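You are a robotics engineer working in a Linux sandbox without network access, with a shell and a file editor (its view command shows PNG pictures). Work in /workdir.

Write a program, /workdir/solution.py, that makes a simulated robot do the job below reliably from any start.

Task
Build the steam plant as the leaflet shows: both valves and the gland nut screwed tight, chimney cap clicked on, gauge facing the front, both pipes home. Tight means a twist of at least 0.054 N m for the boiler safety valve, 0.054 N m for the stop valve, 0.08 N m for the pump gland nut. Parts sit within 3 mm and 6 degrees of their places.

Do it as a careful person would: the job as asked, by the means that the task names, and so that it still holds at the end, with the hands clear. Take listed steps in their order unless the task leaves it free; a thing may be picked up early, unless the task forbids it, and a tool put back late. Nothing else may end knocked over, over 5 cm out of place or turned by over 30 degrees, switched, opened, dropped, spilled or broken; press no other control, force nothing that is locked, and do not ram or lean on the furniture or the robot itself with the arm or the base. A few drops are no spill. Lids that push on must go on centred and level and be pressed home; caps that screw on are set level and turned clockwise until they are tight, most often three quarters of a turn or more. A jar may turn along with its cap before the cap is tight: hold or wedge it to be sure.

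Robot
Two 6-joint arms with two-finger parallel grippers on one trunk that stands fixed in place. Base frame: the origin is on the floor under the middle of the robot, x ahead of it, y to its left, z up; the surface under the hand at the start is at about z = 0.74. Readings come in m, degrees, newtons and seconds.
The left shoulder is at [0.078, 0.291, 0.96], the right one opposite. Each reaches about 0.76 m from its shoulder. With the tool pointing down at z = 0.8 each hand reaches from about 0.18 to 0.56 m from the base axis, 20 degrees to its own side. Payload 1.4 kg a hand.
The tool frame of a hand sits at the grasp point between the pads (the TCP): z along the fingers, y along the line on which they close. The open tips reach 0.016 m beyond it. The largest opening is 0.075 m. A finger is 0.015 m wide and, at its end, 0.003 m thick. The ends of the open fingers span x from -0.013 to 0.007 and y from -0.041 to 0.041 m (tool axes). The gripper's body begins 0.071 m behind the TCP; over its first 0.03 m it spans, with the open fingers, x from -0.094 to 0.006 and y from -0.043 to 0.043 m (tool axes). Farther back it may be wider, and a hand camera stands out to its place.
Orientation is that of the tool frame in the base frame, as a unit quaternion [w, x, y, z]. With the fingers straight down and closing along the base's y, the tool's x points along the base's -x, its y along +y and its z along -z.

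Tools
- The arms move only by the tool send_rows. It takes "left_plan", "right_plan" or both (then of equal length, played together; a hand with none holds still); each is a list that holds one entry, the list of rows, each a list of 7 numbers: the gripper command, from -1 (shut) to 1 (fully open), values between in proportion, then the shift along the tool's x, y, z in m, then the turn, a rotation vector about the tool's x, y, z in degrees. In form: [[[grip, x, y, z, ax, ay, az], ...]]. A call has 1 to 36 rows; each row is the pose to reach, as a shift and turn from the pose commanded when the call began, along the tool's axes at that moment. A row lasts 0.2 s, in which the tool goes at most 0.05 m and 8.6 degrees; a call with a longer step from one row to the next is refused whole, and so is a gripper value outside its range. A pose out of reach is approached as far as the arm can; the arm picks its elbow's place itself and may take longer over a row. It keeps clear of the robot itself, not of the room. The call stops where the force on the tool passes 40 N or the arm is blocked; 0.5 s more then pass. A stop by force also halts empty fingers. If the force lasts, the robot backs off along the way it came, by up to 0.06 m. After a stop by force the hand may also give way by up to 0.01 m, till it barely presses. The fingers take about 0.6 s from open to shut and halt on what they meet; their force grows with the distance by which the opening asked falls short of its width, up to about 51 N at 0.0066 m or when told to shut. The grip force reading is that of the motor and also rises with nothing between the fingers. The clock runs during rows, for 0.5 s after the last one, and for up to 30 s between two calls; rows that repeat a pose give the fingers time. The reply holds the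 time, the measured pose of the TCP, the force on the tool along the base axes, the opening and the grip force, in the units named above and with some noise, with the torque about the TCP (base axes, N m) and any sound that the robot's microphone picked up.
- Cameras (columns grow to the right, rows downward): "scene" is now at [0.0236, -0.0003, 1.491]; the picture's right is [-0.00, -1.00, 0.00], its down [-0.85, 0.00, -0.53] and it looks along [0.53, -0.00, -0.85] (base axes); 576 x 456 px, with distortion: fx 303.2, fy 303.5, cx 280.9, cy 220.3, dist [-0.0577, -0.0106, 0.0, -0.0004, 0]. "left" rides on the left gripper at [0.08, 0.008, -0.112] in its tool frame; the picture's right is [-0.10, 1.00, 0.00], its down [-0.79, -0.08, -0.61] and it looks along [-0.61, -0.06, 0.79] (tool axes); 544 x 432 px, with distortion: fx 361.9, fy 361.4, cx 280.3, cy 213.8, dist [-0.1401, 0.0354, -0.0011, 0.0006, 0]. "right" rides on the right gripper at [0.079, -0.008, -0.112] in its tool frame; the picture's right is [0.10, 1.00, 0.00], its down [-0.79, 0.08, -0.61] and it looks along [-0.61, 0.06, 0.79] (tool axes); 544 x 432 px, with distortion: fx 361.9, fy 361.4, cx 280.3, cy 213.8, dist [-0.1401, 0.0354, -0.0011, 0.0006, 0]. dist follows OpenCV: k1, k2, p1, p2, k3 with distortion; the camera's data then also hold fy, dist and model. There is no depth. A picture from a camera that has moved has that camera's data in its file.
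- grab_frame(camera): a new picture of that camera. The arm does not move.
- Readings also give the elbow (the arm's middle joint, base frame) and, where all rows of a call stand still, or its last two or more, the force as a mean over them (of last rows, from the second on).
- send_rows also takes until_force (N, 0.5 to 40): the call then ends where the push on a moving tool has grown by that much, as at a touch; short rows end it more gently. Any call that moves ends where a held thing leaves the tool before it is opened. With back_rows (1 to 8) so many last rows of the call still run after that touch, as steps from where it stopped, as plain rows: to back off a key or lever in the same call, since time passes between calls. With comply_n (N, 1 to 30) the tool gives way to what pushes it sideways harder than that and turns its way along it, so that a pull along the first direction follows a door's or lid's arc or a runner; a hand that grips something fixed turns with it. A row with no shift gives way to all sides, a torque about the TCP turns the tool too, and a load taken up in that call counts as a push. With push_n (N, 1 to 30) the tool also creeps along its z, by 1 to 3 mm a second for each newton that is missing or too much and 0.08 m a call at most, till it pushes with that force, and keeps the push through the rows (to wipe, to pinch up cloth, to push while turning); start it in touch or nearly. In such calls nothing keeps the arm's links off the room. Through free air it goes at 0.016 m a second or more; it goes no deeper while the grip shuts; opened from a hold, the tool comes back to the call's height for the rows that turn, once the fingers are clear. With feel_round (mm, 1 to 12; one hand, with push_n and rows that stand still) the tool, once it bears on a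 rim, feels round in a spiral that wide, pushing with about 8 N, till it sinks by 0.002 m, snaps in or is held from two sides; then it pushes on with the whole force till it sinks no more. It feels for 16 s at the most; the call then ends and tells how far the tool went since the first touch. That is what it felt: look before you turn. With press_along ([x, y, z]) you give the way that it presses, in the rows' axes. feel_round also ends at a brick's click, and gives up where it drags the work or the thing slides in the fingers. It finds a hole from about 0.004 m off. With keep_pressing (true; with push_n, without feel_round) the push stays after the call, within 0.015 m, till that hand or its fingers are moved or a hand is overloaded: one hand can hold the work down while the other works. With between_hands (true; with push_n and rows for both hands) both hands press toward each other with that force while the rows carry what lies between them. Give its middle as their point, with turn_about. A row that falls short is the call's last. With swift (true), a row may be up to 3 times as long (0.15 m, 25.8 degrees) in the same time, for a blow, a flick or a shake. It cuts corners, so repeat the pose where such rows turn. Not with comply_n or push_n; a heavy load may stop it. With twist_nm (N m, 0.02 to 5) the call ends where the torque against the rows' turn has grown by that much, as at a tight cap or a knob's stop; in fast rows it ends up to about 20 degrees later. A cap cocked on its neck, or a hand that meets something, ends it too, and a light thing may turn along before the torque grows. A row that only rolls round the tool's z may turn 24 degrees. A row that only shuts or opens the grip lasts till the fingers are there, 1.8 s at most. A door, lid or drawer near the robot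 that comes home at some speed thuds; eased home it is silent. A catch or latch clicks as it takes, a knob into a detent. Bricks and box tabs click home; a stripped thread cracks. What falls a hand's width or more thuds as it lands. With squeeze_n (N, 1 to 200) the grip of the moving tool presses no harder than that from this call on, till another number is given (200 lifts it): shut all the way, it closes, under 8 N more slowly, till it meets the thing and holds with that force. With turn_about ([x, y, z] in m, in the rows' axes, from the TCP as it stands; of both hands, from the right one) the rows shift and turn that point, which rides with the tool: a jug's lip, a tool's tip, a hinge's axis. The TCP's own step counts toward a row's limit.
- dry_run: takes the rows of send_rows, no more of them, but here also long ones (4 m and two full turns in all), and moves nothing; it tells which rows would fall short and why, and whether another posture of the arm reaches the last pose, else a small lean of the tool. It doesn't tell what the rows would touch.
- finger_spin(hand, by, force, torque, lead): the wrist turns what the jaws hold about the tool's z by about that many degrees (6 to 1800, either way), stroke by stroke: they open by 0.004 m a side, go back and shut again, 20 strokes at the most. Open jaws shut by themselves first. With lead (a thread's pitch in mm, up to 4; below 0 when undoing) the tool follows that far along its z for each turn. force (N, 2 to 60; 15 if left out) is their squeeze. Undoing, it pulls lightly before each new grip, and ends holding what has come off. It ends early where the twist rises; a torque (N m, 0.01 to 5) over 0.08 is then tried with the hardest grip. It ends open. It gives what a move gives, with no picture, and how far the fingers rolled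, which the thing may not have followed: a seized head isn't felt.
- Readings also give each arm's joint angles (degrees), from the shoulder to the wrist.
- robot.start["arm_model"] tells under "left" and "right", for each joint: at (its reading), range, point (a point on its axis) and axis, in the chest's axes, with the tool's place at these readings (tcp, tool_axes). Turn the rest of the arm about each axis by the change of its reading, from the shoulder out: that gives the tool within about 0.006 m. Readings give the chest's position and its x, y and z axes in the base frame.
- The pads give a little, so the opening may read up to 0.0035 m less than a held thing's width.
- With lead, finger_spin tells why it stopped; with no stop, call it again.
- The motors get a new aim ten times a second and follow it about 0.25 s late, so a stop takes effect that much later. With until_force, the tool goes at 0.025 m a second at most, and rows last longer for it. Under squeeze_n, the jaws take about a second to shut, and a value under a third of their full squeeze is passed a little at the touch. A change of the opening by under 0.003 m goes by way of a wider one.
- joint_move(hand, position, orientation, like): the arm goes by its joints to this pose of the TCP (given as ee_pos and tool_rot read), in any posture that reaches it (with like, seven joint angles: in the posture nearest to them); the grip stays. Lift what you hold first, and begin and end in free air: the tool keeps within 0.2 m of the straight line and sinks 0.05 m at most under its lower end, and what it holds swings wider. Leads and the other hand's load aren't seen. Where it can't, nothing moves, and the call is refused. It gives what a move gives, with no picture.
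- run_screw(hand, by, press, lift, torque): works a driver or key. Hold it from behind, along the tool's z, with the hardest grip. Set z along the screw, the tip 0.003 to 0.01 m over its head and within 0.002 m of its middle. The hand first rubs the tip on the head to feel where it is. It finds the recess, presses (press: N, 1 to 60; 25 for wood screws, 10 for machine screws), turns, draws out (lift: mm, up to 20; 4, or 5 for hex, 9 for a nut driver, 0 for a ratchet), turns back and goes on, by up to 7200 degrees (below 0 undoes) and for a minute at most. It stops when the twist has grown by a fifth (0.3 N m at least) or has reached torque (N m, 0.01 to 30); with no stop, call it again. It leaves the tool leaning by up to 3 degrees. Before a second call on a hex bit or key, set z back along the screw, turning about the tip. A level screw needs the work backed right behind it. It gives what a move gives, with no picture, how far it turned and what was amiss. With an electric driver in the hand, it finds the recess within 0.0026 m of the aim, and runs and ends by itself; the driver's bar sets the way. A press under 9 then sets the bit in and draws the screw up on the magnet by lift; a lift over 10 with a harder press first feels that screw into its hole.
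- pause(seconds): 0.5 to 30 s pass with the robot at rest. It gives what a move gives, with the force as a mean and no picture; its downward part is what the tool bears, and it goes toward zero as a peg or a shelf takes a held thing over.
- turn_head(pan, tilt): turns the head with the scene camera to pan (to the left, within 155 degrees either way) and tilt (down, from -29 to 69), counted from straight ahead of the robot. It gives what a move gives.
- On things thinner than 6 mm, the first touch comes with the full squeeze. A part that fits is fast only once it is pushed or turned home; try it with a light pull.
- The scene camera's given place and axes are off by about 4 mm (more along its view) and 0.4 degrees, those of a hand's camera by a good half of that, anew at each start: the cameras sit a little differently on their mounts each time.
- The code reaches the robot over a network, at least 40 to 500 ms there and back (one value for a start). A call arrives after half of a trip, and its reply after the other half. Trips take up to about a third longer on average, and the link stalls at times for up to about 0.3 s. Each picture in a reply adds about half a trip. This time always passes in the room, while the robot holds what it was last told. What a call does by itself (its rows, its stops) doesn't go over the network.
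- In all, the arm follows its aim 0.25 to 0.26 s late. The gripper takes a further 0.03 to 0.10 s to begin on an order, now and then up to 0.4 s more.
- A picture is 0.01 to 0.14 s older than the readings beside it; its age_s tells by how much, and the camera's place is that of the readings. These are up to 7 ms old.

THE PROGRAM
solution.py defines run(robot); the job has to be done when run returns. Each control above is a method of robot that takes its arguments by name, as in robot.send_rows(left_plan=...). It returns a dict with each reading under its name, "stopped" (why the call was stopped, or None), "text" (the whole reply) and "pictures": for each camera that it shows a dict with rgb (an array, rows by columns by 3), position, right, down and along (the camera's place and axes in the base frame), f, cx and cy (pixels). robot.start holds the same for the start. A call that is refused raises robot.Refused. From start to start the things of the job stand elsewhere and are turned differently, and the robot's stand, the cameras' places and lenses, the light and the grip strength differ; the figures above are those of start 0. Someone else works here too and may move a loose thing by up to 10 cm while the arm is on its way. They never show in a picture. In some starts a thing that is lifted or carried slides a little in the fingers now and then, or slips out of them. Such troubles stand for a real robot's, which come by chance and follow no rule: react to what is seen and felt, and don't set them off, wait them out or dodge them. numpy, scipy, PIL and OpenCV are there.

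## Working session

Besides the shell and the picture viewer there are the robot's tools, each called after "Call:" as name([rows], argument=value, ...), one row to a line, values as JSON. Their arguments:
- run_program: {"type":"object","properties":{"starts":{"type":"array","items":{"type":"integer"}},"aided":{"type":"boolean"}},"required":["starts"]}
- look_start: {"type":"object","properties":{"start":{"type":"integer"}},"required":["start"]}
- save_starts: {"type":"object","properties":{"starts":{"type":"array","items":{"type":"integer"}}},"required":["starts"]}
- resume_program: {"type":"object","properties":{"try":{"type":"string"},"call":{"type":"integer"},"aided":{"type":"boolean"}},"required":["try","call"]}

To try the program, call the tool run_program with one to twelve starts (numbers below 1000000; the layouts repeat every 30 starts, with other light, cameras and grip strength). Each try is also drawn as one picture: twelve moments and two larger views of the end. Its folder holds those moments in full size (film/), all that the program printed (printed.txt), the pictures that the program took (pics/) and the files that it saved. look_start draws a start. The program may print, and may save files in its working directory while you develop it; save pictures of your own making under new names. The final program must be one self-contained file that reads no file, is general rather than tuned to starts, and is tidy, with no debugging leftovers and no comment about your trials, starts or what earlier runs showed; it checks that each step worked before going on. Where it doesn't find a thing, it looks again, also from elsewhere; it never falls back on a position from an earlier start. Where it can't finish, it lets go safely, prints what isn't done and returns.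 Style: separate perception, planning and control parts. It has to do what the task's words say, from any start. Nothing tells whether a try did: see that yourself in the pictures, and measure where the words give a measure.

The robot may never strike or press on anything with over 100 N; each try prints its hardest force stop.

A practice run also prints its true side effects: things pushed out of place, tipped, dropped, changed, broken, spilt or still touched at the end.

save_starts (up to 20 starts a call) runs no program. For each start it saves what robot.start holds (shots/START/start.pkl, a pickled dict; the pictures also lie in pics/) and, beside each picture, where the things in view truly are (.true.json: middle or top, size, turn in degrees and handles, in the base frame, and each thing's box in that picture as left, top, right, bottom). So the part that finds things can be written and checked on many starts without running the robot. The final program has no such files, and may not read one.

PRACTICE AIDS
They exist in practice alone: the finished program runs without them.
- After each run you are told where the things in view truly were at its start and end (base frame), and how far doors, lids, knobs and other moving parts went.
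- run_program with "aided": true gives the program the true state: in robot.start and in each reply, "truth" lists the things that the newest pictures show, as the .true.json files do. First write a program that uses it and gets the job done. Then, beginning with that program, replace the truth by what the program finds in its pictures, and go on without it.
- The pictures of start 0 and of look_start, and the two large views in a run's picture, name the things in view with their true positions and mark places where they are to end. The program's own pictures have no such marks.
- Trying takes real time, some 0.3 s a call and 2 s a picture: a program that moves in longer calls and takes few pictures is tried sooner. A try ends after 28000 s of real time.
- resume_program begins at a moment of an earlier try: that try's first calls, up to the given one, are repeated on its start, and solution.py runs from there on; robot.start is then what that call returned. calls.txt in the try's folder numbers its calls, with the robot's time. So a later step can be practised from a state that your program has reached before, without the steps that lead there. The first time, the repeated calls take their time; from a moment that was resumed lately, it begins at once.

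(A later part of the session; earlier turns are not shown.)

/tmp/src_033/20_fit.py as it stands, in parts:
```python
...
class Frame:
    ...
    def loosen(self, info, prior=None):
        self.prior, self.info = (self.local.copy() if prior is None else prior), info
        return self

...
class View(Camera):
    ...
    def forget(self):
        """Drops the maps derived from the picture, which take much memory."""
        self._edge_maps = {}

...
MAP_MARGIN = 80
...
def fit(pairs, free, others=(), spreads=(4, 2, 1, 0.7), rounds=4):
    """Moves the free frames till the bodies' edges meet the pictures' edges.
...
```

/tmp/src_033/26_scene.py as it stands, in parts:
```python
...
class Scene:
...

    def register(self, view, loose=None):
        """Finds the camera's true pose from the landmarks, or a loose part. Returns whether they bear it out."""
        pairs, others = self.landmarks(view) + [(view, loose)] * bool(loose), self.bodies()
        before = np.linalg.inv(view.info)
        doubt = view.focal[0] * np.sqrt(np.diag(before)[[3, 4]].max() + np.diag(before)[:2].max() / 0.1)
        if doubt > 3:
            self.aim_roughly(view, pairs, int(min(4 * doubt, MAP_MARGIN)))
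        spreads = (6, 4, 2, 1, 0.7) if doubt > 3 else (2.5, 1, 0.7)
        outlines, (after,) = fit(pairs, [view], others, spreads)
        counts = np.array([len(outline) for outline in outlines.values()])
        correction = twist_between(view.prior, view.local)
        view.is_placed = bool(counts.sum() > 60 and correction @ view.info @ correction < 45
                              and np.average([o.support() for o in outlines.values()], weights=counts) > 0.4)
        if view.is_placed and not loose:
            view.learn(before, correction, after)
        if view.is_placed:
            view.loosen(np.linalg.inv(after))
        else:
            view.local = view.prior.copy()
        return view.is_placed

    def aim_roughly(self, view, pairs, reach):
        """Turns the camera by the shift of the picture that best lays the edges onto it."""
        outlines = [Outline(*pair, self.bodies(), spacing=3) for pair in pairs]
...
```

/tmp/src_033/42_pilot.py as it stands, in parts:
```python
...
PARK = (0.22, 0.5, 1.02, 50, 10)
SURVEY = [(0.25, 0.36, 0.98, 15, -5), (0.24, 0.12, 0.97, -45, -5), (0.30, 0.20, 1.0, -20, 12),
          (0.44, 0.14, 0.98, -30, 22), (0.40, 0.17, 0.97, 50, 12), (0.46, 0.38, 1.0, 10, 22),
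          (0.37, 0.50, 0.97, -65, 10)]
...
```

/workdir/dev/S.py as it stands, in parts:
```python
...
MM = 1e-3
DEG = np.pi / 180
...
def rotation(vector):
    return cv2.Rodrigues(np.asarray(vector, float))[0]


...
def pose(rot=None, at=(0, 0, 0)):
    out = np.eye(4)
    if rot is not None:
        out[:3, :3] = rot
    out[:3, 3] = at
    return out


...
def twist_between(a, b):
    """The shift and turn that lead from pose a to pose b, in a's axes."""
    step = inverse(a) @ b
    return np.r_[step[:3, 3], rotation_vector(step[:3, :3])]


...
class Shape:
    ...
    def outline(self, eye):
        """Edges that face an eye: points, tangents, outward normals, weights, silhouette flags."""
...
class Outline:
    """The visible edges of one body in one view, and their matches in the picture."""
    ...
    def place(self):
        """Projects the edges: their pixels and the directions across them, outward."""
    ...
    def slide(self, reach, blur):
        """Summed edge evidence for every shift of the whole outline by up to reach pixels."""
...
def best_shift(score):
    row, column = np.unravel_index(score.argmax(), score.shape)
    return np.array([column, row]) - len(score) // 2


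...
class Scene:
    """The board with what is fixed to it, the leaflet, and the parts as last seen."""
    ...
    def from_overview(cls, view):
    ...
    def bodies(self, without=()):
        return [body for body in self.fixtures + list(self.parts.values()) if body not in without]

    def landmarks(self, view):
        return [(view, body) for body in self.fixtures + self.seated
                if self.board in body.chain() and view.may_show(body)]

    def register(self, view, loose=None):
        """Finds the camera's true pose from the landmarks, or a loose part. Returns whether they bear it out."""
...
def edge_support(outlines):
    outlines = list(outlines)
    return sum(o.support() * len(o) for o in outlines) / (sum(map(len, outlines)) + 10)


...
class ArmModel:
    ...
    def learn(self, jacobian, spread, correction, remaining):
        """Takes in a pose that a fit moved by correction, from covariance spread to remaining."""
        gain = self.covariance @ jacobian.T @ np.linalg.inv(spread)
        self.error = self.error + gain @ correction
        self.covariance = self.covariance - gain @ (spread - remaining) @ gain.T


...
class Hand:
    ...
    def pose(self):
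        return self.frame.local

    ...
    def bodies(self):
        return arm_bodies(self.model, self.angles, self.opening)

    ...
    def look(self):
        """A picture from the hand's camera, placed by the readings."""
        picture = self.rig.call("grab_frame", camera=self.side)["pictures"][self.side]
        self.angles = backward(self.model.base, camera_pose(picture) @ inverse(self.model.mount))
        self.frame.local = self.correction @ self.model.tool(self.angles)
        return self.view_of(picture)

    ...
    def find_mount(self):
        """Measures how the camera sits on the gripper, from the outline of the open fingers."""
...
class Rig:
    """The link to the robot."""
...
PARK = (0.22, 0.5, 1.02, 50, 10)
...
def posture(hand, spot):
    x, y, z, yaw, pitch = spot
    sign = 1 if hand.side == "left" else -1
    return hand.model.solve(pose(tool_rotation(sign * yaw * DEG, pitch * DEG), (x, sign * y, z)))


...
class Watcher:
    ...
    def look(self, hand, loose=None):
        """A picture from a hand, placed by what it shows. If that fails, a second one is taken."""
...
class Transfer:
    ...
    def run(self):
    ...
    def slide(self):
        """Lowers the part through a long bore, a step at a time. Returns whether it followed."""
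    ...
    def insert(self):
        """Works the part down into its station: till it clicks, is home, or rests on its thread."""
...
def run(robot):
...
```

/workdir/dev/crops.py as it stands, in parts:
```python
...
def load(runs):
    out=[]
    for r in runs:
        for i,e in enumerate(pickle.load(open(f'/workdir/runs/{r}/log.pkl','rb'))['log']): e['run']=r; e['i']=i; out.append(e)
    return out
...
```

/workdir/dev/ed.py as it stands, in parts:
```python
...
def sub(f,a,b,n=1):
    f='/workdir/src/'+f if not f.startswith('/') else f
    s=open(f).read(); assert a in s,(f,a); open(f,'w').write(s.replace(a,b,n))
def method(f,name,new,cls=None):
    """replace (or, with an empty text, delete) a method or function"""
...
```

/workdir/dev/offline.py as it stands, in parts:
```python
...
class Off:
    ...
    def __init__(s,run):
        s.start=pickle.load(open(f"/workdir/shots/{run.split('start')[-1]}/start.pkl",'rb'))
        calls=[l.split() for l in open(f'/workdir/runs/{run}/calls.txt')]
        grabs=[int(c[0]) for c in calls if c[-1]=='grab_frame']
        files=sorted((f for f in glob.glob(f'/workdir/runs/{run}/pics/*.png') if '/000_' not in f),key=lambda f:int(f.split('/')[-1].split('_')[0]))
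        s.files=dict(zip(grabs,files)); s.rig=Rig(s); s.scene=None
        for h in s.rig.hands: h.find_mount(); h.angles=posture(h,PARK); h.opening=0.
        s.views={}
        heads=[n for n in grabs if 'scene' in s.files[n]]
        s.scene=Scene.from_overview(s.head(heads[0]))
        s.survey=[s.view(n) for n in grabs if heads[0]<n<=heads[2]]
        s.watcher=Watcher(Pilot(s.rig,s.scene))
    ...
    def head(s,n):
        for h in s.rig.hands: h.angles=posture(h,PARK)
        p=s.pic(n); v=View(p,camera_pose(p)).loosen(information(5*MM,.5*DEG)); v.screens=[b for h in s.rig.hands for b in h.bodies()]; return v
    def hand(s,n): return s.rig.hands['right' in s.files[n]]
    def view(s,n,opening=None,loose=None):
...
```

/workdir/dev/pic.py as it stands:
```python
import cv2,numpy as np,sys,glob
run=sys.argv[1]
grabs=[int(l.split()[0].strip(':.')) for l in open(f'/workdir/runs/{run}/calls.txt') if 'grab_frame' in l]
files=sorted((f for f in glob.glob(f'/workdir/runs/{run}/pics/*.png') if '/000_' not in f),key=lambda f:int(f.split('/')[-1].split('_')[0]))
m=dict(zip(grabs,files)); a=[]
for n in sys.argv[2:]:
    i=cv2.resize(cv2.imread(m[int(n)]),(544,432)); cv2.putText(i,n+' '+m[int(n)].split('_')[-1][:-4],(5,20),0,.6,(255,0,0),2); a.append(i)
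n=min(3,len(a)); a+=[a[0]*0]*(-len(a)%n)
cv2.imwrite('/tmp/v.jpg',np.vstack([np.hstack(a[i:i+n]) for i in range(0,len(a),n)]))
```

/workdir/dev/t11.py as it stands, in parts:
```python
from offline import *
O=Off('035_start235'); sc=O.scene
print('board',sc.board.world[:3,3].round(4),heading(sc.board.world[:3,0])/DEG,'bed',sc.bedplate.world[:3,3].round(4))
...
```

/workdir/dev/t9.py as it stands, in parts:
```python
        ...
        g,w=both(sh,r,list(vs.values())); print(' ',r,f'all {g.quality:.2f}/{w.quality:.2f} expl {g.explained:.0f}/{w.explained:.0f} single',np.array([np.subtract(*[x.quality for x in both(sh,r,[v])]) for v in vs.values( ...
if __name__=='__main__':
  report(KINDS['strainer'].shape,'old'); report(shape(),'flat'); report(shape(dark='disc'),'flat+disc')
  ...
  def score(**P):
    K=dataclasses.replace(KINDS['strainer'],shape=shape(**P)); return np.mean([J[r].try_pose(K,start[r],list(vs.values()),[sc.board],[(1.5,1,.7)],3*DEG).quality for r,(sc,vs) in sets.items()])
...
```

View /tmp/v.jpg

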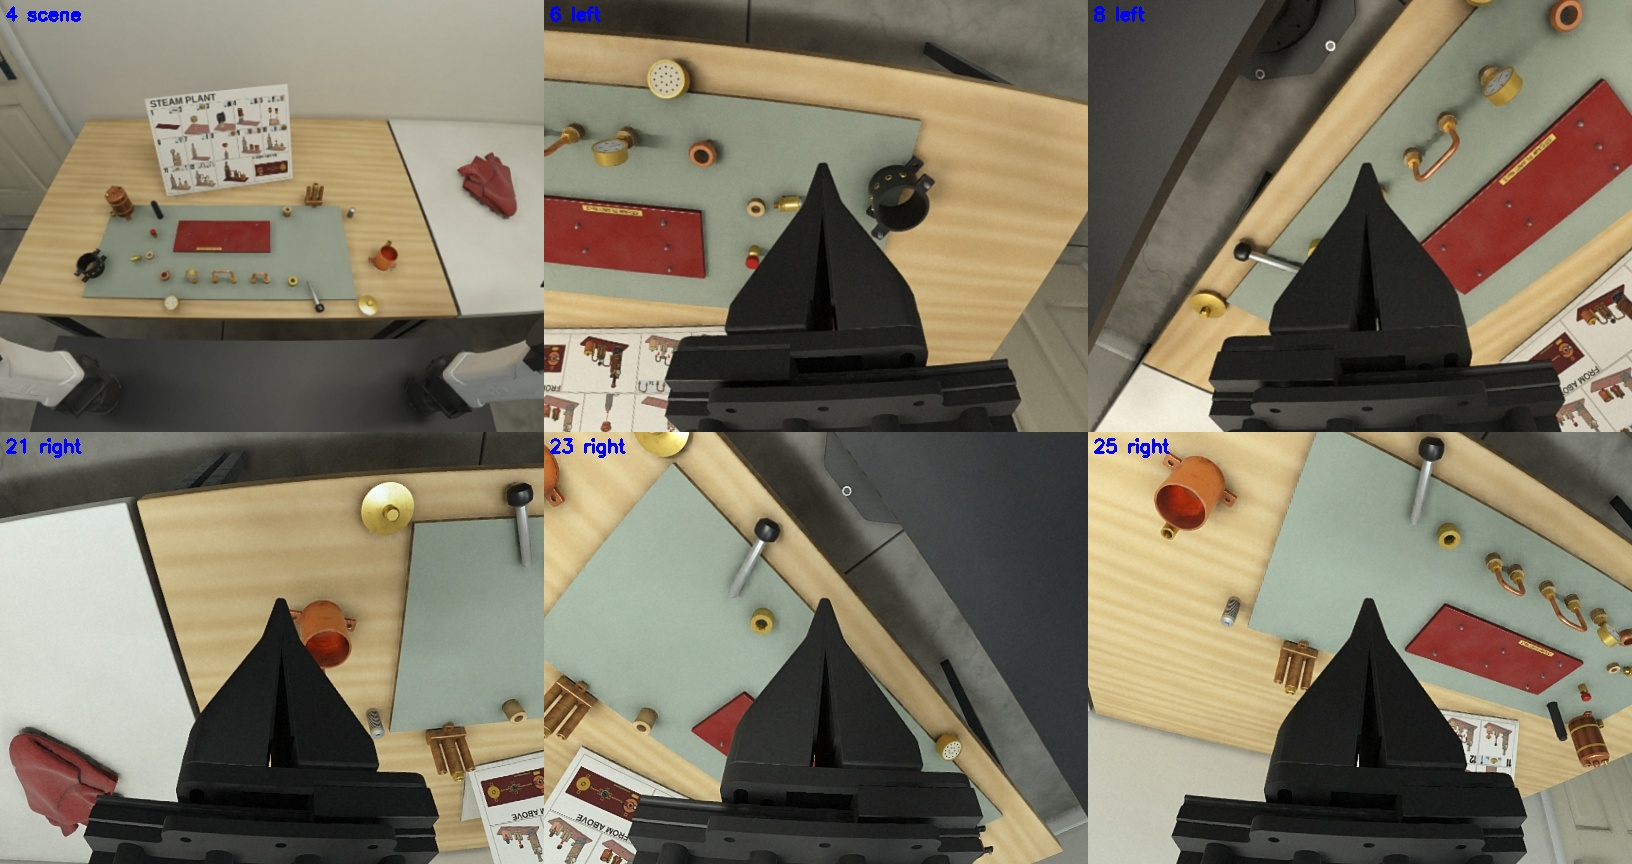

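```bash
cd /workdir; sed -n 60,157p src/30_arm.py; sed -n 95,291p src/20_fit.py
```

```text
                             / (2 * UPPER_ARM * FOREARM), -1, 1))
    shoulder = np.arctan2(out, up) - np.arctan2(FOREARM * np.sin(bend),
                                                UPPER_ARM + FOREARM * np.cos(bend))
    elbow = bend - FOREARM_SLANT
    return np.stack([yaw, shoulder, elbow, lean - shoulder - elbow,
                     -np.arcsin(np.clip(rot[..., 1, 2], -1, 1)),
                     np.arctan2(rot[..., 1, 0], rot[..., 1, 1])], -1)


def sag(angles):
    """How far the weight of the arm bends each joint past its motor."""
    _, places, axes = forward(np.eye(4), angles)
    centres = places[..., :-1, :] + np.diff(places, axis=-2) * np.array(MASS_SHARES)[:, None]
    weights = 9.81 * np.array(MASSES)[:, None]
    moment = np.cumsum((centres * weights)[..., ::-1, :], -2)[..., ::-1, :]
    lever = moment - places[..., :-1, :] * np.cumsum(weights[::-1], 0)[::-1]
    return COMPLIANCE * dot(cross(lever, -UP), axes)


def quaternion_pose(position, quaternion):
    return pose(Rotation.from_quat(np.roll(quaternion, -1)).as_matrix(), position)


def camera_pose(picture):
    axes = np.array([picture["right"], picture["down"], picture["along"]]).T
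    return pose(Rotation.from_matrix(axes).as_matrix(), picture["position"])


class ArmModel:
    """An arm as its motors read it, and the estimate of how the true arm differs from that."""

    def __init__(self, side, start):
        self.side = side
        model = start["arm_model"][side]
        chest = camera_pose(dict(zip(("right", "down", "along"), start["chest axes"]),
                                 position=start["chest position"]))
        self.base = chest @ shift(*model["point"][0][:2], model["point"][1][2])
        ends = [self.angles(readings) for readings in np.transpose(model["range"])]
        self.low, self.high = np.minimum(*ends), np.maximum(*ends)
        self.low[2] = LEAST_ELBOW_BEND - FOREARM_SLANT
        self.mount = inverse(self.read_pose(start)) @ camera_pose(start["pictures"][side])
        self.error, self.covariance = ERROR_MEAN.copy(), np.diag(ERROR_SPREAD ** 2)

    def angles(self, readings):
        sign = 1 if self.side == "left" else -1
        return ((np.delete(readings, 2) - [0, 0, 90, 90, 90, 0]) * [-sign, 1, 1, 1, sign, sign]) * DEG

    def read_pose(self, reply):
        return quaternion_pose(reply[self.side + "_ee_pos"], reply[self.side + "_tool_rot"])

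    def read_angles(self, reply):
        """The joint angles, refined by the more finely rounded tool position."""
        angles = self.angles(reply[self.side + "_joint angles"])
        tool, places, axes = forward(self.base, angles)
        lever = cross(axes, places[-1] - places[:-1]).T
        miss = reply[self.side + "_ee_pos"] - tool[:3, 3]
        return angles + lever.T @ np.linalg.solve(lever @ lever.T + 0.005 * np.eye(3), miss)

    def chain(self, angles, error=None):
        error = self.error if error is None else error
        return forward(self.base @ twist_to_pose(error[STAND]), angles + error[ZEROS] + sag(angles))

    def tool(self, angles):
        """The true pose of the tool at these motor angles."""
        return self.chain(angles)[0]

    def solve(self, tools, exact=True):
        """The motor angles that truly bring the tool to these poses."""
        angles = backward(self.base @ twist_to_pose(self.error[STAND]), tools)
        return angles - self.error[ZEROS] - (sag(angles) if exact else 0)

    def leeway(self, angles):
        """The distance to the nearest joint limit; below zero a pose is out of reach."""
        low = self.low - self.error[ZEROS] * [0, 0, 1, 0, 0, 0]
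        high = self.high - self.error[ZEROS].clip(0) * [0, 0, 0, 1.7, 0, 0]
        return np.minimum(angles - low, high - angles).min(-1)

    def elbow_leeway(self, angles):
        return angles[..., 2] - self.low[2] + self.error[ZEROS][2]

    def camera_mount(self, error=None):
        return self.mount @ twist_to_pose((self.error if error is None else error)[MOUNT])

    def camera(self, angles, error=None):
        return self.chain(angles, error)[0] @ self.camera_mount(error)

    def expect(self, predict):
        """A pose that depends on the errors, its derivative by them and its covariance."""
        centre, step = predict(self.error), 1e-5
        jacobian = np.transpose([twist_between(centre, predict(self.error + step * one)) / step
                                 for one in np.eye(len(self.error))])
        return centre, jacobian, jacobian @ self.covariance @ jacobian.T

    def learn(self, jacobian, spread, correction, remaining):
        """Takes in a pose that a fit moved by correction, from covariance spread to remaining."""
        gain = self.covariance @ jacobian.T @ np.linalg.inv(spread)
        self.error = self.error + gain @ correction
        self.covariance = self.covariance - gain @ (spread - remaining) @ gain.T
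        for body in list(bodies) + self.screens:
            if not seen.any():
                break
            to_body = inverse(body.world)
            index = np.flatnonzero(seen)
            seen[index] = ~body.shape.hides(carry(to_body, points[index]),
                                            carry(to_body, self.world[:3, 3]))
        return seen


class View(Camera):
    """A camera with the picture that it took."""

    def __init__(self, picture, local, parent=None):
        super().__init__(picture, local, parent)
        self.image = cv2.GaussianBlur(np.uint8(picture["rgb"]), (0, 0), 0.6)
        self.grain = abs(np.diff(np.float32(self.image[::3]), axis=1)).clip(max=4).mean() + 0.3
        self.learn, self.is_placed = lambda before, correction, after: None, False
        self.forget()

    def forget(self):
        """Drops the maps derived from the picture, which take much memory."""
        self._edge_maps = {}

    def sample(self, pixels):
        grid = np.float32(pixels).reshape(-1, pixels.shape[-2], 2)
        values = cv2.remap(self.image, grid, None, cv2.INTER_LINEAR, borderMode=cv2.BORDER_REPLICATE)
        return np.float32(values).reshape(pixels.shape[:-1] + (3,))

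    def edge_maps(self, blur):
        """For each of a few directions, how near a picture edge across that direction lies."""
        if blur not in self._edge_maps:
            colour = self.image @ COLOUR_AXES
            dx, dy = (cv2.Sobel(colour, cv2.CV_32F, *d) / 8 for d in ((1, 0), (0, 1)))
            xx, yy, xy = dot(dx, dx), dot(dy, dy), dot(dx, dy)
            angle, size = 0.5 * np.arctan2(2 * xy, xx - yy), np.sqrt(xx + yy)
            ratio = size / (2.0 * self.grain + 0.035 * colour[..., 0])
            crest = (size / (cv2.dilate(size, np.ones((3, 3))) + 1e-6)) ** 4
            strength = crest * ratio ** 3 / (1 + ratio ** 3)
            maps = []
            for direction in np.arange(DIRECTIONS) * np.pi / DIRECTIONS:
                layer = np.float32(strength * np.cos(angle - direction) ** 10)
                near = np.minimum(cv2.GaussianBlur(layer, (0, 0), blur) * 1.6 * blur, 1)
                maps.append(near - 0.6 * cv2.blur(near, (int(8 * blur) + 1,) * 2))
            self._edge_maps[blur] = np.pad(np.float32(maps), [(0, 0)] + [(MAP_MARGIN,) * 2] * 2)
        return self._edge_maps[blur]


COLOUR_AXES = np.float32([[0.33, 0.34, 0.33], [0.9, -0.9, 0], [0.4, 0.4, -0.8]]).T
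PROFILE_STEP = 0.5
DIRECTIONS = 8
MAP_MARGIN = 80


class Outline:
    """The visible edges of one body in one view, and their matches in the picture."""

    def __init__(self, view, body, others=(), spacing=2.0):
        self.view, self.body = view, body
        world = body.world
        eye = carry(inverse(world), view.world[:3, 3])
        points, tangent, normal, weight, rim = body.shape.outline(eye)
        index = np.flatnonzero(weight > 0)
        cell = np.c_[view.project(carry(world, points[index])) // spacing,
                     np.linalg.norm(points[index] - eye, axis=1) // (4 * MM)].astype(np.int64)
        order = np.argsort(-weight[index], kind="stable")
        keys = (cell @ [1 << 40, 1 << 20, 1])[order]
        index = index[order[np.unique(keys, return_index=True)[1]]]
        probes = points[index] + 0.25 * MM * normal[index] + MM * unit(eye - points[index])
        self.index = index[view.sees(carry(world, probes), {body, *others})]
        self.points, self.tangent = points[self.index], tangent[self.index]
        self.normal, self.weight, self.rim = normal[self.index], weight[self.index], rim[self.index]

    def __len__(self):
        return len(self.points)

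    def place(self):
        """Projects the edges: their pixels and the directions across them, outward."""
        to_camera = inverse(self.view.world) @ self.body.world
        self.camera_points = carry(to_camera, self.points)
        self.pixels = self.view.pixels(self.camera_points)
        along, out = (self.view.pixels(self.camera_points + 1e-4 * v @ to_camera[:3, :3].T)
                      - self.pixels for v in (self.tangent, self.normal))
        self.along = unit(along)
        self.across = self.along[:, ::-1] * [1, -1]
        self.across *= np.where(dot(self.across, out) < 0, -1, 1)[:, None]

    def search(self, reach):
        """Finds the edges in the picture within reach of each model edge, with their strength."""
        self.place()
        steps = np.arange(-reach - 2, reach + 2.01, PROFILE_STEP)
        line = self.pixels[:, None] + self.across[:, None] * steps[:, None]
        colour = sum(self.view.sample(line + side * self.along[:, None]) for side in (-1, 0, 1)) / 3
        colour = colour @ COLOUR_AXES
        change = np.linalg.norm(colour[:, 3:] - colour[:, :-3], axis=2) / 1.5
        light = (colour[:, 3:, 0] + colour[:, :-3, 0]) / 2
        left, mid, right = change[:, :-2], change[:, 1:-1], change[:, 2:]
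        peak = (mid > left) & (mid >= right)
        centre = (steps[3:] + steps[:-3])[1:-1] / 2
        self.offsets = centre + PROFILE_STEP * 0.5 * (left - right) / np.minimum(
            left - 2 * mid + right, -1e-6) * peak
        ratio = mid / (2.0 * self.view.grain + 0.035 * light[:, 1:-1]) / self.body.shape.contrast
        self.strength = peak * ratio ** 3 / (1 + ratio ** 3) * (1 + 0.25 * np.log1p(ratio))
        self.anchor, self.direction = self.pixels, self.across

    def match(self, spread):
        """Soft assignment: the miss of each edge in pixels, and how much it counts."""
        self.place()
        miss = self.offsets - dot(self.pixels - self.anchor, self.direction)[:, None]
        chance = self.strength * np.exp(-0.5 * (miss / spread) ** 2)
        total = chance.sum(1) + 1e-9
        mean = (chance * miss).sum(1) / total
        scatter = np.maximum((chance * miss ** 2).sum(1) / total - mean ** 2, 0)
        return mean, self.weight * total / (total + 0.2) / (1 + 2 * scatter / spread ** 2)

    def gradient(self):
        """How each edge's pixel offset changes as its point moves in the world."""
        point = self.camera_points
        flat = point[:, :2] / point[:, 2:]
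        r2 = dot(flat, flat)[:, None]
        k1, k2 = self.view.lens[:2]
        across = self.direction * self.view.focal
        across = (across * (1 + r2 * (k1 + k2 * r2))
                  + 2 * (k1 + 2 * k2 * r2) * flat * dot(flat, across)[:, None])
        return (np.c_[across, -dot(across, flat)] / point[:, 2:]) @ self.view.world[:3, :3].T

    def slide(self, reach, blur):
        """Summed edge evidence for every shift of the whole outline by up to reach pixels."""
        self.place()
        maps, side = self.view.edge_maps(blur), 2 * reach + 1
        bins = np.round(np.arctan2(self.across[:, 1], self.across[:, 0]) / np.pi * DIRECTIONS)
        corners = np.round(self.pixels.clip(0, self.view.size - 1)).astype(int) + MAP_MARGIN - reach
        score = np.zeros((side, side), np.float32)
        for (u, v), layer, weight in zip(corners, bins.astype(int) % DIRECTIONS, self.weight):
            score += maps[layer, v:v + side, u:u + side] * np.float32(weight)
        return score

    def support(self, spread=0.9):
        """The share of the edges that the picture bears out."""
        if len(self) < 5:
            return 0.0
        self.search(2)
        found = np.minimum(self.strength, 1) * np.exp(-0.5 * (self.offsets / spread) ** 2)
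        return float(np.average(found.max(1), weights=self.weight ** 2))


EDGE_NOISE = 1.2


def normal_equations(outlines, free, spread):
    count = 6 * len(free)
    matrix, vector = np.zeros((count, count)), np.zeros(count)
    for outline in outlines:
        miss, weight = outline.match(spread)
        gradient, world = outline.gradient(), carry(outline.body.world, outline.points)
        jacobian = np.zeros((len(miss), count))
        moved, watching = outline.body.chain(), outline.view.chain()
        for i, frame in enumerate(free):
            sign = (frame in moved) - (frame in watching)
            if sign:
                place = frame.world
                local = gradient @ place[:3, :3]
                jacobian[:, 6 * i:6 * i + 6] = sign * np.c_[
                    local, cross(carry(inverse(place), world), local)]
        weighted = jacobian.T * (weight / (EDGE_NOISE ** 2 + spread ** 2))
        matrix += weighted @ jacobian
        vector += weighted @ miss
    for i, frame in enumerate(free):
        block = slice(6 * i, 6 * i + 6)
        matrix[block, block] += frame.info
        vector[block] -= frame.info @ twist_between(frame.prior, frame.local)
    return matrix, vector


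def fit(pairs, free, others=(), spreads=(4, 2, 1, 0.7), rounds=4):
    """Moves the free frames till the bodies' edges meet the pictures' edges.

    Returns the outlines by (view, body) and each free frame's covariance."""
    matrix, outlines = np.eye(6 * len(free)), {}
    for stage, spread in enumerate(spreads):
        if stage in (0, len(spreads) - 2):
            outlines = {pair: Outline(*pair, others) for pair in pairs}
        seen = [outline for outline in outlines.values() if len(outline) > 4]
        for outline in seen:
            outline.search(np.ceil(2.5 * spread + 1))
        for _ in range(rounds):
            matrix, vector = normal_equations(seen, free, spread)
            step = np.linalg.solve(matrix, vector).reshape(-1, 6)
            for frame, twist in zip(free, step):
                frame.local = frame.local @ twist_to_pose(1.3 * twist)
    covariance = np.linalg.inv(matrix)
    return outlines, [covariance[6 * i:6 * i + 6, 6 * i:6 * i + 6] for i in range(len(free))]


def best_shift(score):
    row, column = np.unravel_index(score.argmax(), score.shape)
    return np.array([column, row]) - len(score) // 2
```

```bash
cd /workdir/dev; sed -n 1,30p ../src/30_arm.py; cat > reg.py <<'E'
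"""registration of the survey pictures, for runs without start.pkl too"""
from offline import *
import os
def prep(run):
    O=Off.__new__(Off); s=O
    s.start=pickle.load(open(f"/workdir/shots/{run.split('start')[-1]}/start.pkl",'rb'))
    calls=[l.split() for l in open(f'/workdir/runs/{run}/calls.txt')]
    grabs=[int(c[0]) for c in calls if c[-1]=='grab_frame']
    files=sorted((f for f in glob.glob(f'/workdir/runs/{run}/pics/*.png') if '/000_' not in f),key=lambda f:int(f.split('/')[-1].split('_')[0]))
    s.files=dict(zip(grabs,files)); s.rig=Rig(s); s.scene=None
    for h in s.rig.hands: h.find_mount(); h.angles=posture(h,PARK); h.opening=0.
    s.views={}; heads=[n for n in grabs if 'scene' in s.files[n]]
    s.scene=Scene.from_overview(s.head(heads[0])); s.todo=[n for n in grabs if heads[0]<n<heads[1]]
    return O
def fresh(O,n):
    h=O.hand(n); O.n=n; h.correction=np.eye(4); v=h.look(); h.angles=posture(h,PARK); return v
if __name__=='__main__':
    O=prep('035_start235'); sc=O.scene; ims=[]
    for n in 21,23,25:
        v=fresh(O,n); before=np.linalg.inv(v.info); pairs=sc.landmarks(v)
        print('sd',np.sqrt(np.diag(before))/[MM,MM,MM,DEG,DEG,DEG], 'doubt',v.focal[0] * np.sqrt(np.diag(before)[[3, 4]].max() + np.diag(before)[:2].max() / 0.1))
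        os_=[Outline(*p,sc.bodies(),spacing=3) for p in pairs]; score=sum(o.slide(80,3) for o in os_ if len(o)); print(best_shift(score),score.max())
        m=cv2.resize(np.uint8(255*(score/score.max()).clip(0)),(432,432)); 
        v.learn=lambda *a:None; print(sc.register(v)); c=twist_between(v.prior,v.local); os_=[Outline(*p,sc.bodies(),spacing=3) for p in pairs]; print(edge_support(os_))
        im=v.image[...,::-1].copy()
        for o in os_:
            if len(o):
                o.place()
                for u,w in o.pixels: cv2.circle(im,(int(u),int(w)),1,(255,0,0),-1)
        ims.append(np.hstack([im,np.dstack([m]*3)]))
    cv2.imwrite('/tmp/v.jpg',cv2.resize(np.vstack(ims),None,fx=.8,fy=.8))
E
./py reg.py
```

```text
# =============================================================================
# Planning: the model of an arm
# =============================================================================

JOINT_AXES = (2, 1, 1, 1, 0, 2)
LINKS = np.array([(20, 0, 0), (0, 0, 264), (245, 0, 60), (0, 0, -74), (0, 0, 0),
                  (-44, 0, -166.3)]) * MM
FLIP = np.diag([-1.0, 1.0, -1.0])
UPPER_ARM, FOREARM = np.linalg.norm(LINKS[1]), np.linalg.norm(LINKS[2])
FOREARM_SLANT = np.arctan2(LINKS[2, 0], LINKS[2, 2])
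MASSES = (0, 1.47, 1.0, 0, 0.85, 0.9)
MASS_SHARES = (0, 0.5, 0.5, 0, 0, 0.4)
COMPLIANCE = np.array([0, 0.04, 0.02, 0.34, 1.33, 0]) * DEG
LEAST_ELBOW_BEND = 16 * DEG

# The errors of an arm: its stand (6), its joints' zeros (6) and its camera's mount (6).
STAND, ZEROS, MOUNT = slice(0, 6), slice(6, 12), slice(12, 18)
ERROR_MEAN = np.r_[0, 0, 0, 0, -0.95 * DEG, 0, np.zeros(6), 0, 0, 0, -0.3 * DEG, 0, 0]
ERROR_SPREAD = np.r_[np.array([9, 6, 5]) * MM, np.array([0.3, 0.5, 0.4]) * DEG,
                     np.array([0.4, 0.4, 0.6, 2.3, 2.3, 2.6]) * DEG,
                     np.full(3, 2.5 * MM), np.full(3, 0.25 * DEG)]


def axis_rotations(axis, angles):
    out = np.zeros(np.shape(angles) + (3, 3))
    i, j = (axis + 1) % 3, (axis + 2) % 3
    out[..., axis, axis] = 1
    out[..., i, i] = out[..., j, j] = np.cos(angles)
    out[..., j, i] = np.sin(angles)
sd [8.77 8.28 9.76 2.47 2.46 2.55] doubt 18.547269352889636
[ -2 -33] 49.63545
True
0.44124742889140944
sd [10.04  7.35  9.33  2.45  2.47  2.56] doubt 19.3901066440527
[-35 -12] 75.292946
True
0.8816926247777465
sd [ 9.05  7.32 10.29  2.47  2.48  2.54] doubt 18.752410856539854
[-20  -1] 252.24132
True
0.9042868630657073
```

View /tmp/v.jpg

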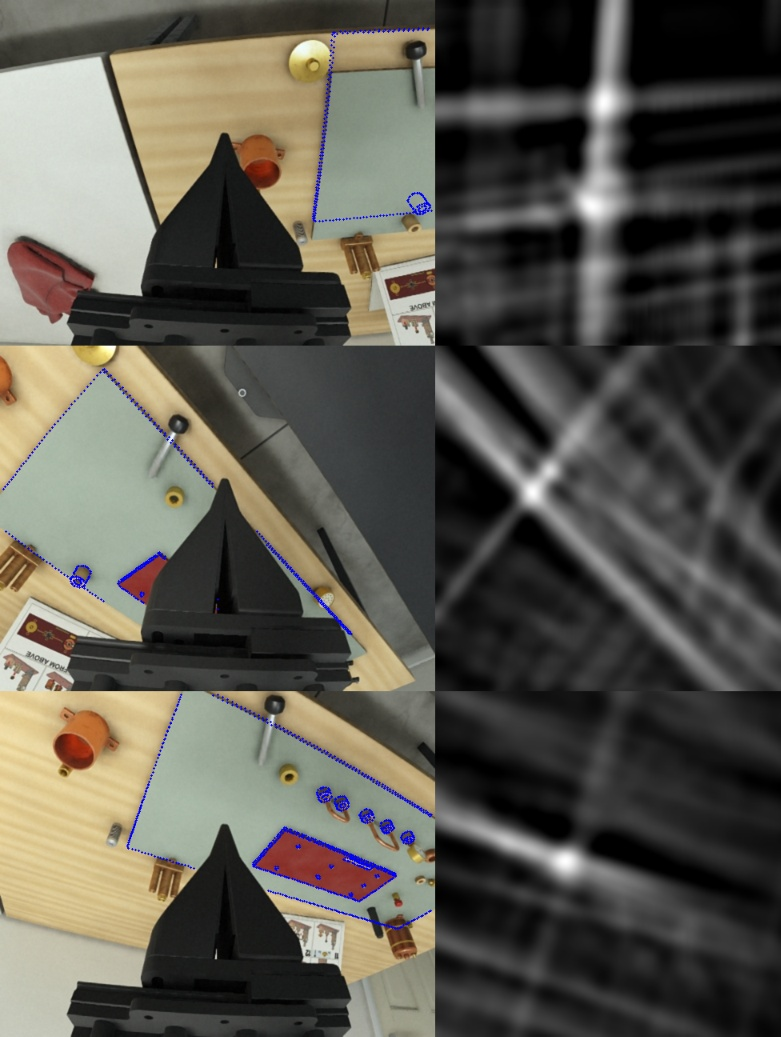

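```bash
cd /workdir; python3 - <<'E'
import sys; sys.path.insert(0,'dev')
from ed import *
method('26_scene.py','register','''
    def register(self, view, loose=None):
        """Finds the camera's true pose from the landmarks, or a loose part. Returns whether they bear it out."""
        pairs, before = self.landmarks(view) + [(view, loose)] * bool(loose), np.linalg.inv(view.info)
        doubt = view.focal[0] * np.sqrt(np.diag(before)[[3, 4]].max() + np.diag(before)[:2].max() / 0.1)
        trials = []
        for start in self.rough_aims(view, pairs, int(min(4 * doubt, MAP_MARGIN))) if doubt > 3 else [view.local]:
            view.local = start
            outlines, (after,) = fit(pairs, [view], self.bodies(), (6, 4, 2, 1, 0.7) if doubt > 3 else (2.5, 1, 0.7))
            counts, correction = [len(outline) for outline in outlines.values()], twist_between(view.prior, view.local)
            if sum(counts) > 60 and correction @ view.info @ correction < 45:
                trials.append((np.average([o.support() for o in outlines.values()], weights=counts), view.local, after))
                if trials[-1][0] > 0.7:
                    break
        support, place, after = max(trials, key=lambda trial: trial[0], default=(0, None, None))
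        view.is_placed = bool(support > (0.6 if doubt > 10 else 0.4))
        view.local = place if view.is_placed else view.prior.copy()
        if view.is_placed:
            if not loose:
                view.learn(before, twist_between(view.prior, place), after)
            view.loosen(np.linalg.inv(after))
        return view.is_placed
''')
method('26_scene.py','aim_roughly','''
    def rough_aims(self, view, pairs, reach):
        """The camera, turned by each of the few shifts of the picture that lay the edges onto it well."""
        outlines = [Outline(*pair, self.bodies(), spacing=3) for pair in pairs]
        score = sum((outline.slide(reach, 3) for outline in outlines if len(outline)), np.zeros((2 * reach + 1,) * 2))
        view.forget()
        peaks = np.argwhere((score == cv2.dilate(score, np.ones((13, 13)))) & (score > 0.6 * score.max()))
        steps = (peaks[np.argsort(-score[tuple(peaks.T)])[:4]] - reach) / view.focal[::-1]
        return [view.local @ pose(rotation([down, -right, 0])) for down, right in steps]
''')
sub('42_pilot.py','''SURVEY = [(0.25, 0.36, 0.98, 15, -5), (0.24, 0.12, 0.97, -45, -5), (0.30, 0.20, 1.0, -20, 12),
''','''SURVEY = [(0.30, 0.20, 1.0, -20, 12), (0.25, 0.36, 0.98, 15, -5), (0.24, 0.12, 0.97, -45, -5),
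''')
E
python3 dev/build.py; awk 'length>120{print FILENAME": "FNR}' src/*.py; grep -n "focal" src/20_fit.py | head -3; ls shots | tr '\n' ' '; ls runs | tr '\n' ' '
cat > dev/reg2.py <<'E'
from reg import *
for run in sys.argv[1:]:
    O=prep(run); sc=O.scene; out=run+':'
    # every picture as if it were the hand's first
    for n in O.todo:
        v=fresh(O,n); v.learn=lambda *a:None; ok=sc.register(v); o=[Outline(*p,sc.bodies()) for p in sc.landmarks(v)]; O.views[n]=(ok,v.local,edge_support(o),sum(map(len,o)))
    first=dict(O.views)
    order=sorted(O.todo,key=lambda n:-first[n][3]*first[n][0])
    for n in order: v=fresh(O,n); sc.register(v)
    for n in O.todo:
        v=fresh(O,n); v.learn=lambda *a:None; good=sc.register(v); ok,T,s,c=first[n]; d=np.linalg.norm(twist_between(T,v.local)[3:])/DEG
        out+=' '+('.' if ok and d<1 else f'[{n} WRONG {d:.1f} s{s:.2f} c{c}]' if ok else f'-{c}' if c>60 else '_')+('' if good or c<=60 else '!')
    print(out,flush=True)
E
```

```text
54:        self.focal = np.array([picture["f"], picture.get("fy", picture["f"])])
68:        return bent * self.focal + self.centre
74:        matrix = np.array([[self.focal[0], 0, self.centre[0]], [0, self.focal[1], self.centre[1]],
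0 1 10 11 118 12 13 14 148 15 151 16 17 171 18 180 183 184 187 188 189 19 191 2 20 202 203 204 208 209 21 211 215 219 22 222 23 231 235 24 25 26 27 28 29 3 30 31 32 33 34 35 36 37 38 39 4 5 6 7 8 9 002_start1 004_start0 005_start12 005_start25 005_start9 006_start9 007_start9 008_start15 008_start16 008_start21 008_start24 009_start0 009_start16 010_start1 010_start10 010_start12 010_start15 010_start2 010_start20 010_start21 010_start24 010_start29 010_start3 010_start8 010_start9 011_start0 011_start5 012_start9 013_start9 014_start9 015_start9 016_start9 017_start9 018_start9 019_start39 019_start9 020_start39 020_start69 021_start9 022_start39 022_start69 023_start0 023_start12 023_start13 023_start15 023_start3 023_start6 023_start7 023_start9 024_start13 024_start15 024_start3 025_start9 026_start0 026_start1 026_start10 026_start12 026_start13 026_start15 026_start2 026_start20 026_start21 026_start3 026_start6 026_start9 027_start11 027_start14 027_start16 027_start17 027_start18 027_start19 027_start22 027_start24 027_start29 027_start4 027_start5 027_start8 028_start1 028_start2 028_start20 028_start22 028_start23 028_start24 028_start25 028_start26 028_start27 028_start28 028_start6 028_start8 029_start100 029_start101 029_start102 029_start112 029_start118 029_start90 029_start93 029_start94 029_start95 029_start97 029_start98 029_start99 030_start112 030_start118 030_start128 030_start131 030_start133 030_start142 030_start144 030_start148 030_start93 030_start94 030_start97 030_start98 031_start151 031_start152 031_start156 031_start163 031_start164 031_start165 031_start166 031_start167 031_start168 031_start169 031_start170 031_start171 032_start180 032_start183 032_start184 032_start187 032_start188 032_start189 032_start191 032_start202 032_start203 032_start204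 032_start208 032_start209 035_start211 035_start212 035_start215 035_start216 035_start219 035_start220 035_start222 035_start223 035_start231 035_start235 035_start236 035_start238 
```

```bash
cd /workdir/dev; time (./py reg2.py 035_start235 035_start211 035_start215 035_start219 035_start222 035_start231 032_start180 032_start183 032_start184 028_start25 028_start1 028_start2 028_start20 028_start22 028_start23 028_start24 > /tmp/r1 2>&1 & ./py reg2.py 032_start187 032_start188 032_start189 032_start191 032_start202 032_start203 032_start204 032_start208 032_start209 031_start151 031_start171 028_start26 028_start27 028_start28 028_start6 028_start8 > /tmp/r2 2>&1; wait); cat /tmp/r1 /tmp/r2
```

```text
Traceback (most recent call last):
  File "/workdir/dev/reg2.py", line 2, in <module>
    for run in sys.argv[1:]:
               ^^^
NameError: name 'sys' is not defined. Did you forget to import 'sys'?
Traceback (most recent call last):
  File "/workdir/dev/reg2.py", line 2, in <module>
    for run in sys.argv[1:]:
               ^^^
NameError: name 'sys' is not defined. Did you forget to import 'sys'?
real	0m0.802s
user	0m1.426s
sys	0m0.106s
```

```bash
cd /workdir/dev; sed -i '1a import sys' reg2.py; time (./py reg2.py 035_start235 035_start211 035_start215 035_start219 035_start222 035_start231 032_start180 032_start183 032_start184 028_start25 028_start1 028_start2 028_start20 028_start22 028_start23 028_start24 > /tmp/r1 2>&1 & ./py reg2.py 032_start187 032_start188 032_start189 032_start191 032_start202 032_start203 032_start204 032_start208 032_start209 031_start151 031_start171 028_start26 028_start27 028_start28 028_start6 028_start8 > /tmp/r2 2>&1; wait); cat /tmp/r1 /tmp/r2
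```

```text
035_start235: . . . . . [16 WRONG 1.9 s0.72 c72] . . . . . . . . . _ _ .
035_start211: . . . . . [16 WRONG 1.2 s0.68 c103] [18 WRONG 1.1 s0.74 c237] . . . . . . .
035_start215: . . . . . . . . . . . . . .
035_start219: . . . . . . . . . . . . _ _ .
035_start222: . . . . . [16 WRONG 1.8 s0.50 c112] . . . . . . _ _ .
035_start231: . . . . . . . [21 WRONG 1.3 s0.67 c252] . . . . -64! -64! .
032_start180: . . . . . [16 WRONG 1.1 s0.65 c71] . . . . . . . .
032_start183: . . . . . . . . . . . . . .
032_start184: . . . . . . . . . . . . . . .
028_start25: . . . . . [16 WRONG 1.4 s0.71 c74] . . . . . . _ .
028_start1: . . . . . [16 WRONG 1.7 s0.56 c159] [18 WRONG 1.2 s0.76 c228] . . . . . . .
028_start2: . . . . . . . . . . . -216 . .
028_start20: . . . . . . . . . . . . . .
028_start22: . . . . . . -378 . . . . . . .
028_start23: . . . . . . . . . . . . . .
028_start24: . . . . . -65 . . . . . . _ .
032_start187: . . . . . _ _ . . . . . . . .
032_start188: . . . . . . -628 . . . . . _ _ .
032_start189: . . . . . . . . . . . . _ _ .
032_start191: . . . . . . . . . . . . . .
032_start202: . . . . . . . . . . . . . .
032_start203: . . . . . . . . . . . . . .
032_start204: . . . . . . . . . . . . .! .! .
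032_start208: . . . . . [16 WRONG 2.9 s0.74 c75] . . . . . . _ _ .
032_start209: . . . . . . . . . . . . _ _ .
031_start151: . . . . . [16 WRONG 1.1 s0.72 c105] . . . . . . . .
031_start171: . . . . . . . . . . . . -73 .
028_start26: . . . . . . . . . . . . . .
028_start27: . . . . . [16 WRONG 3.0 s0.64 c70] . . . . . . _ .
028_start28: . . . . . . . . . . . . _ .
028_start6: . . . . . . . . . . . . . .
028_start8: . . . . . . . . . . . . _ .
real	2m2.413s
user	3m54.304s
sys	0m2.477s
```

```bash
cd /workdir; sed -n 612,641p runs/035_start215/calls.txt | tr '\n' ';'; python3 dev/pic.py 035_start215 615 616 623 636 637 639 641 643 645; grep -n "def tank_shape" -A16 src/12_parts.py
```

```text
612 998.7 s send_rows;613 1001.9 s send_rows;614 1005.1 s send_rows;615 1005.3 s grab_frame;616 1005.7 s grab_frame;617 1007.4 s send_rows;618 1008.9 s send_rows;619 1010.1 s send_rows;620 1011.5 s send_rows;621 1016.2 s send_rows;622 1019.1 s send_rows;623 1019.4 s grab_frame;624 1020.7 s send_rows;625 1021.8 s send_rows;626 1023.0 s send_rows;627 1024.1 s send_rows;628 1025.2 s send_rows;629 1026.4 s send_rows;630 1027.5 s send_rows;631 1028.8 s send_rows;632 1030.0 s send_rows;633 1030.9 s joint_move;634 1032.5 s send_rows;635 1033.6 s send_rows;636 1033.9 s grab_frame;637 1034.3 s grab_frame;638 1038.5 s send_rows;639 1038.8 s grab_frame;640 1042.7 s send_rows;641 1043.0 s grab_frame;148:def tank_shape(radius=24.8, bore=22.6, top=57.7, hole=32.1, reach=38.7, lug=4.9, half_width=6.8, column=6.7,
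149-               column_x=-32.9, column_low=0, column_top=61.6, column_bore=4.5, pin=3.9, pin_top=16):
150-    shape = Shape().tube(COPPER, radius, bore, 0, top, floor=4)
151-    add_lugs(shape, COPPER, hole, reach, 0, lug, half_width, 2.6)
152-    shape.rod(BRASS, pin, 4, pin_top)
153-    return shape.tube(BRASS, column, column_bore, column_low, column_top, floor=column_top - 10,
154-                      at=(column_x, 0, 0)).done()
155-
156-
157-def strainer_shape(radius=9, bore=5, foot=6.6, head=35, shoulder=40.2, knob=2.6, top=44.2):
158-    shape = Shape(contrast=0.55).turned(STEEL, [(bore, 0), (radius, 0), (radius, foot)], crease=0.6)
159-    shape.turned(BLACK, [(0, 0.2), (bore, 0.2)], crease=0).turned(MESH, [(radius, foot), (radius, head)], crease=0)
160-    return shape.turned(STEEL, [(radius, head), (radius, shoulder), (knob, shoulder), (knob, top),
161-                                (0, top)], crease=0.6).done()
162-
163-
164-def nut_shape(radius=11.7, bore=6.4, top=15.8):
```

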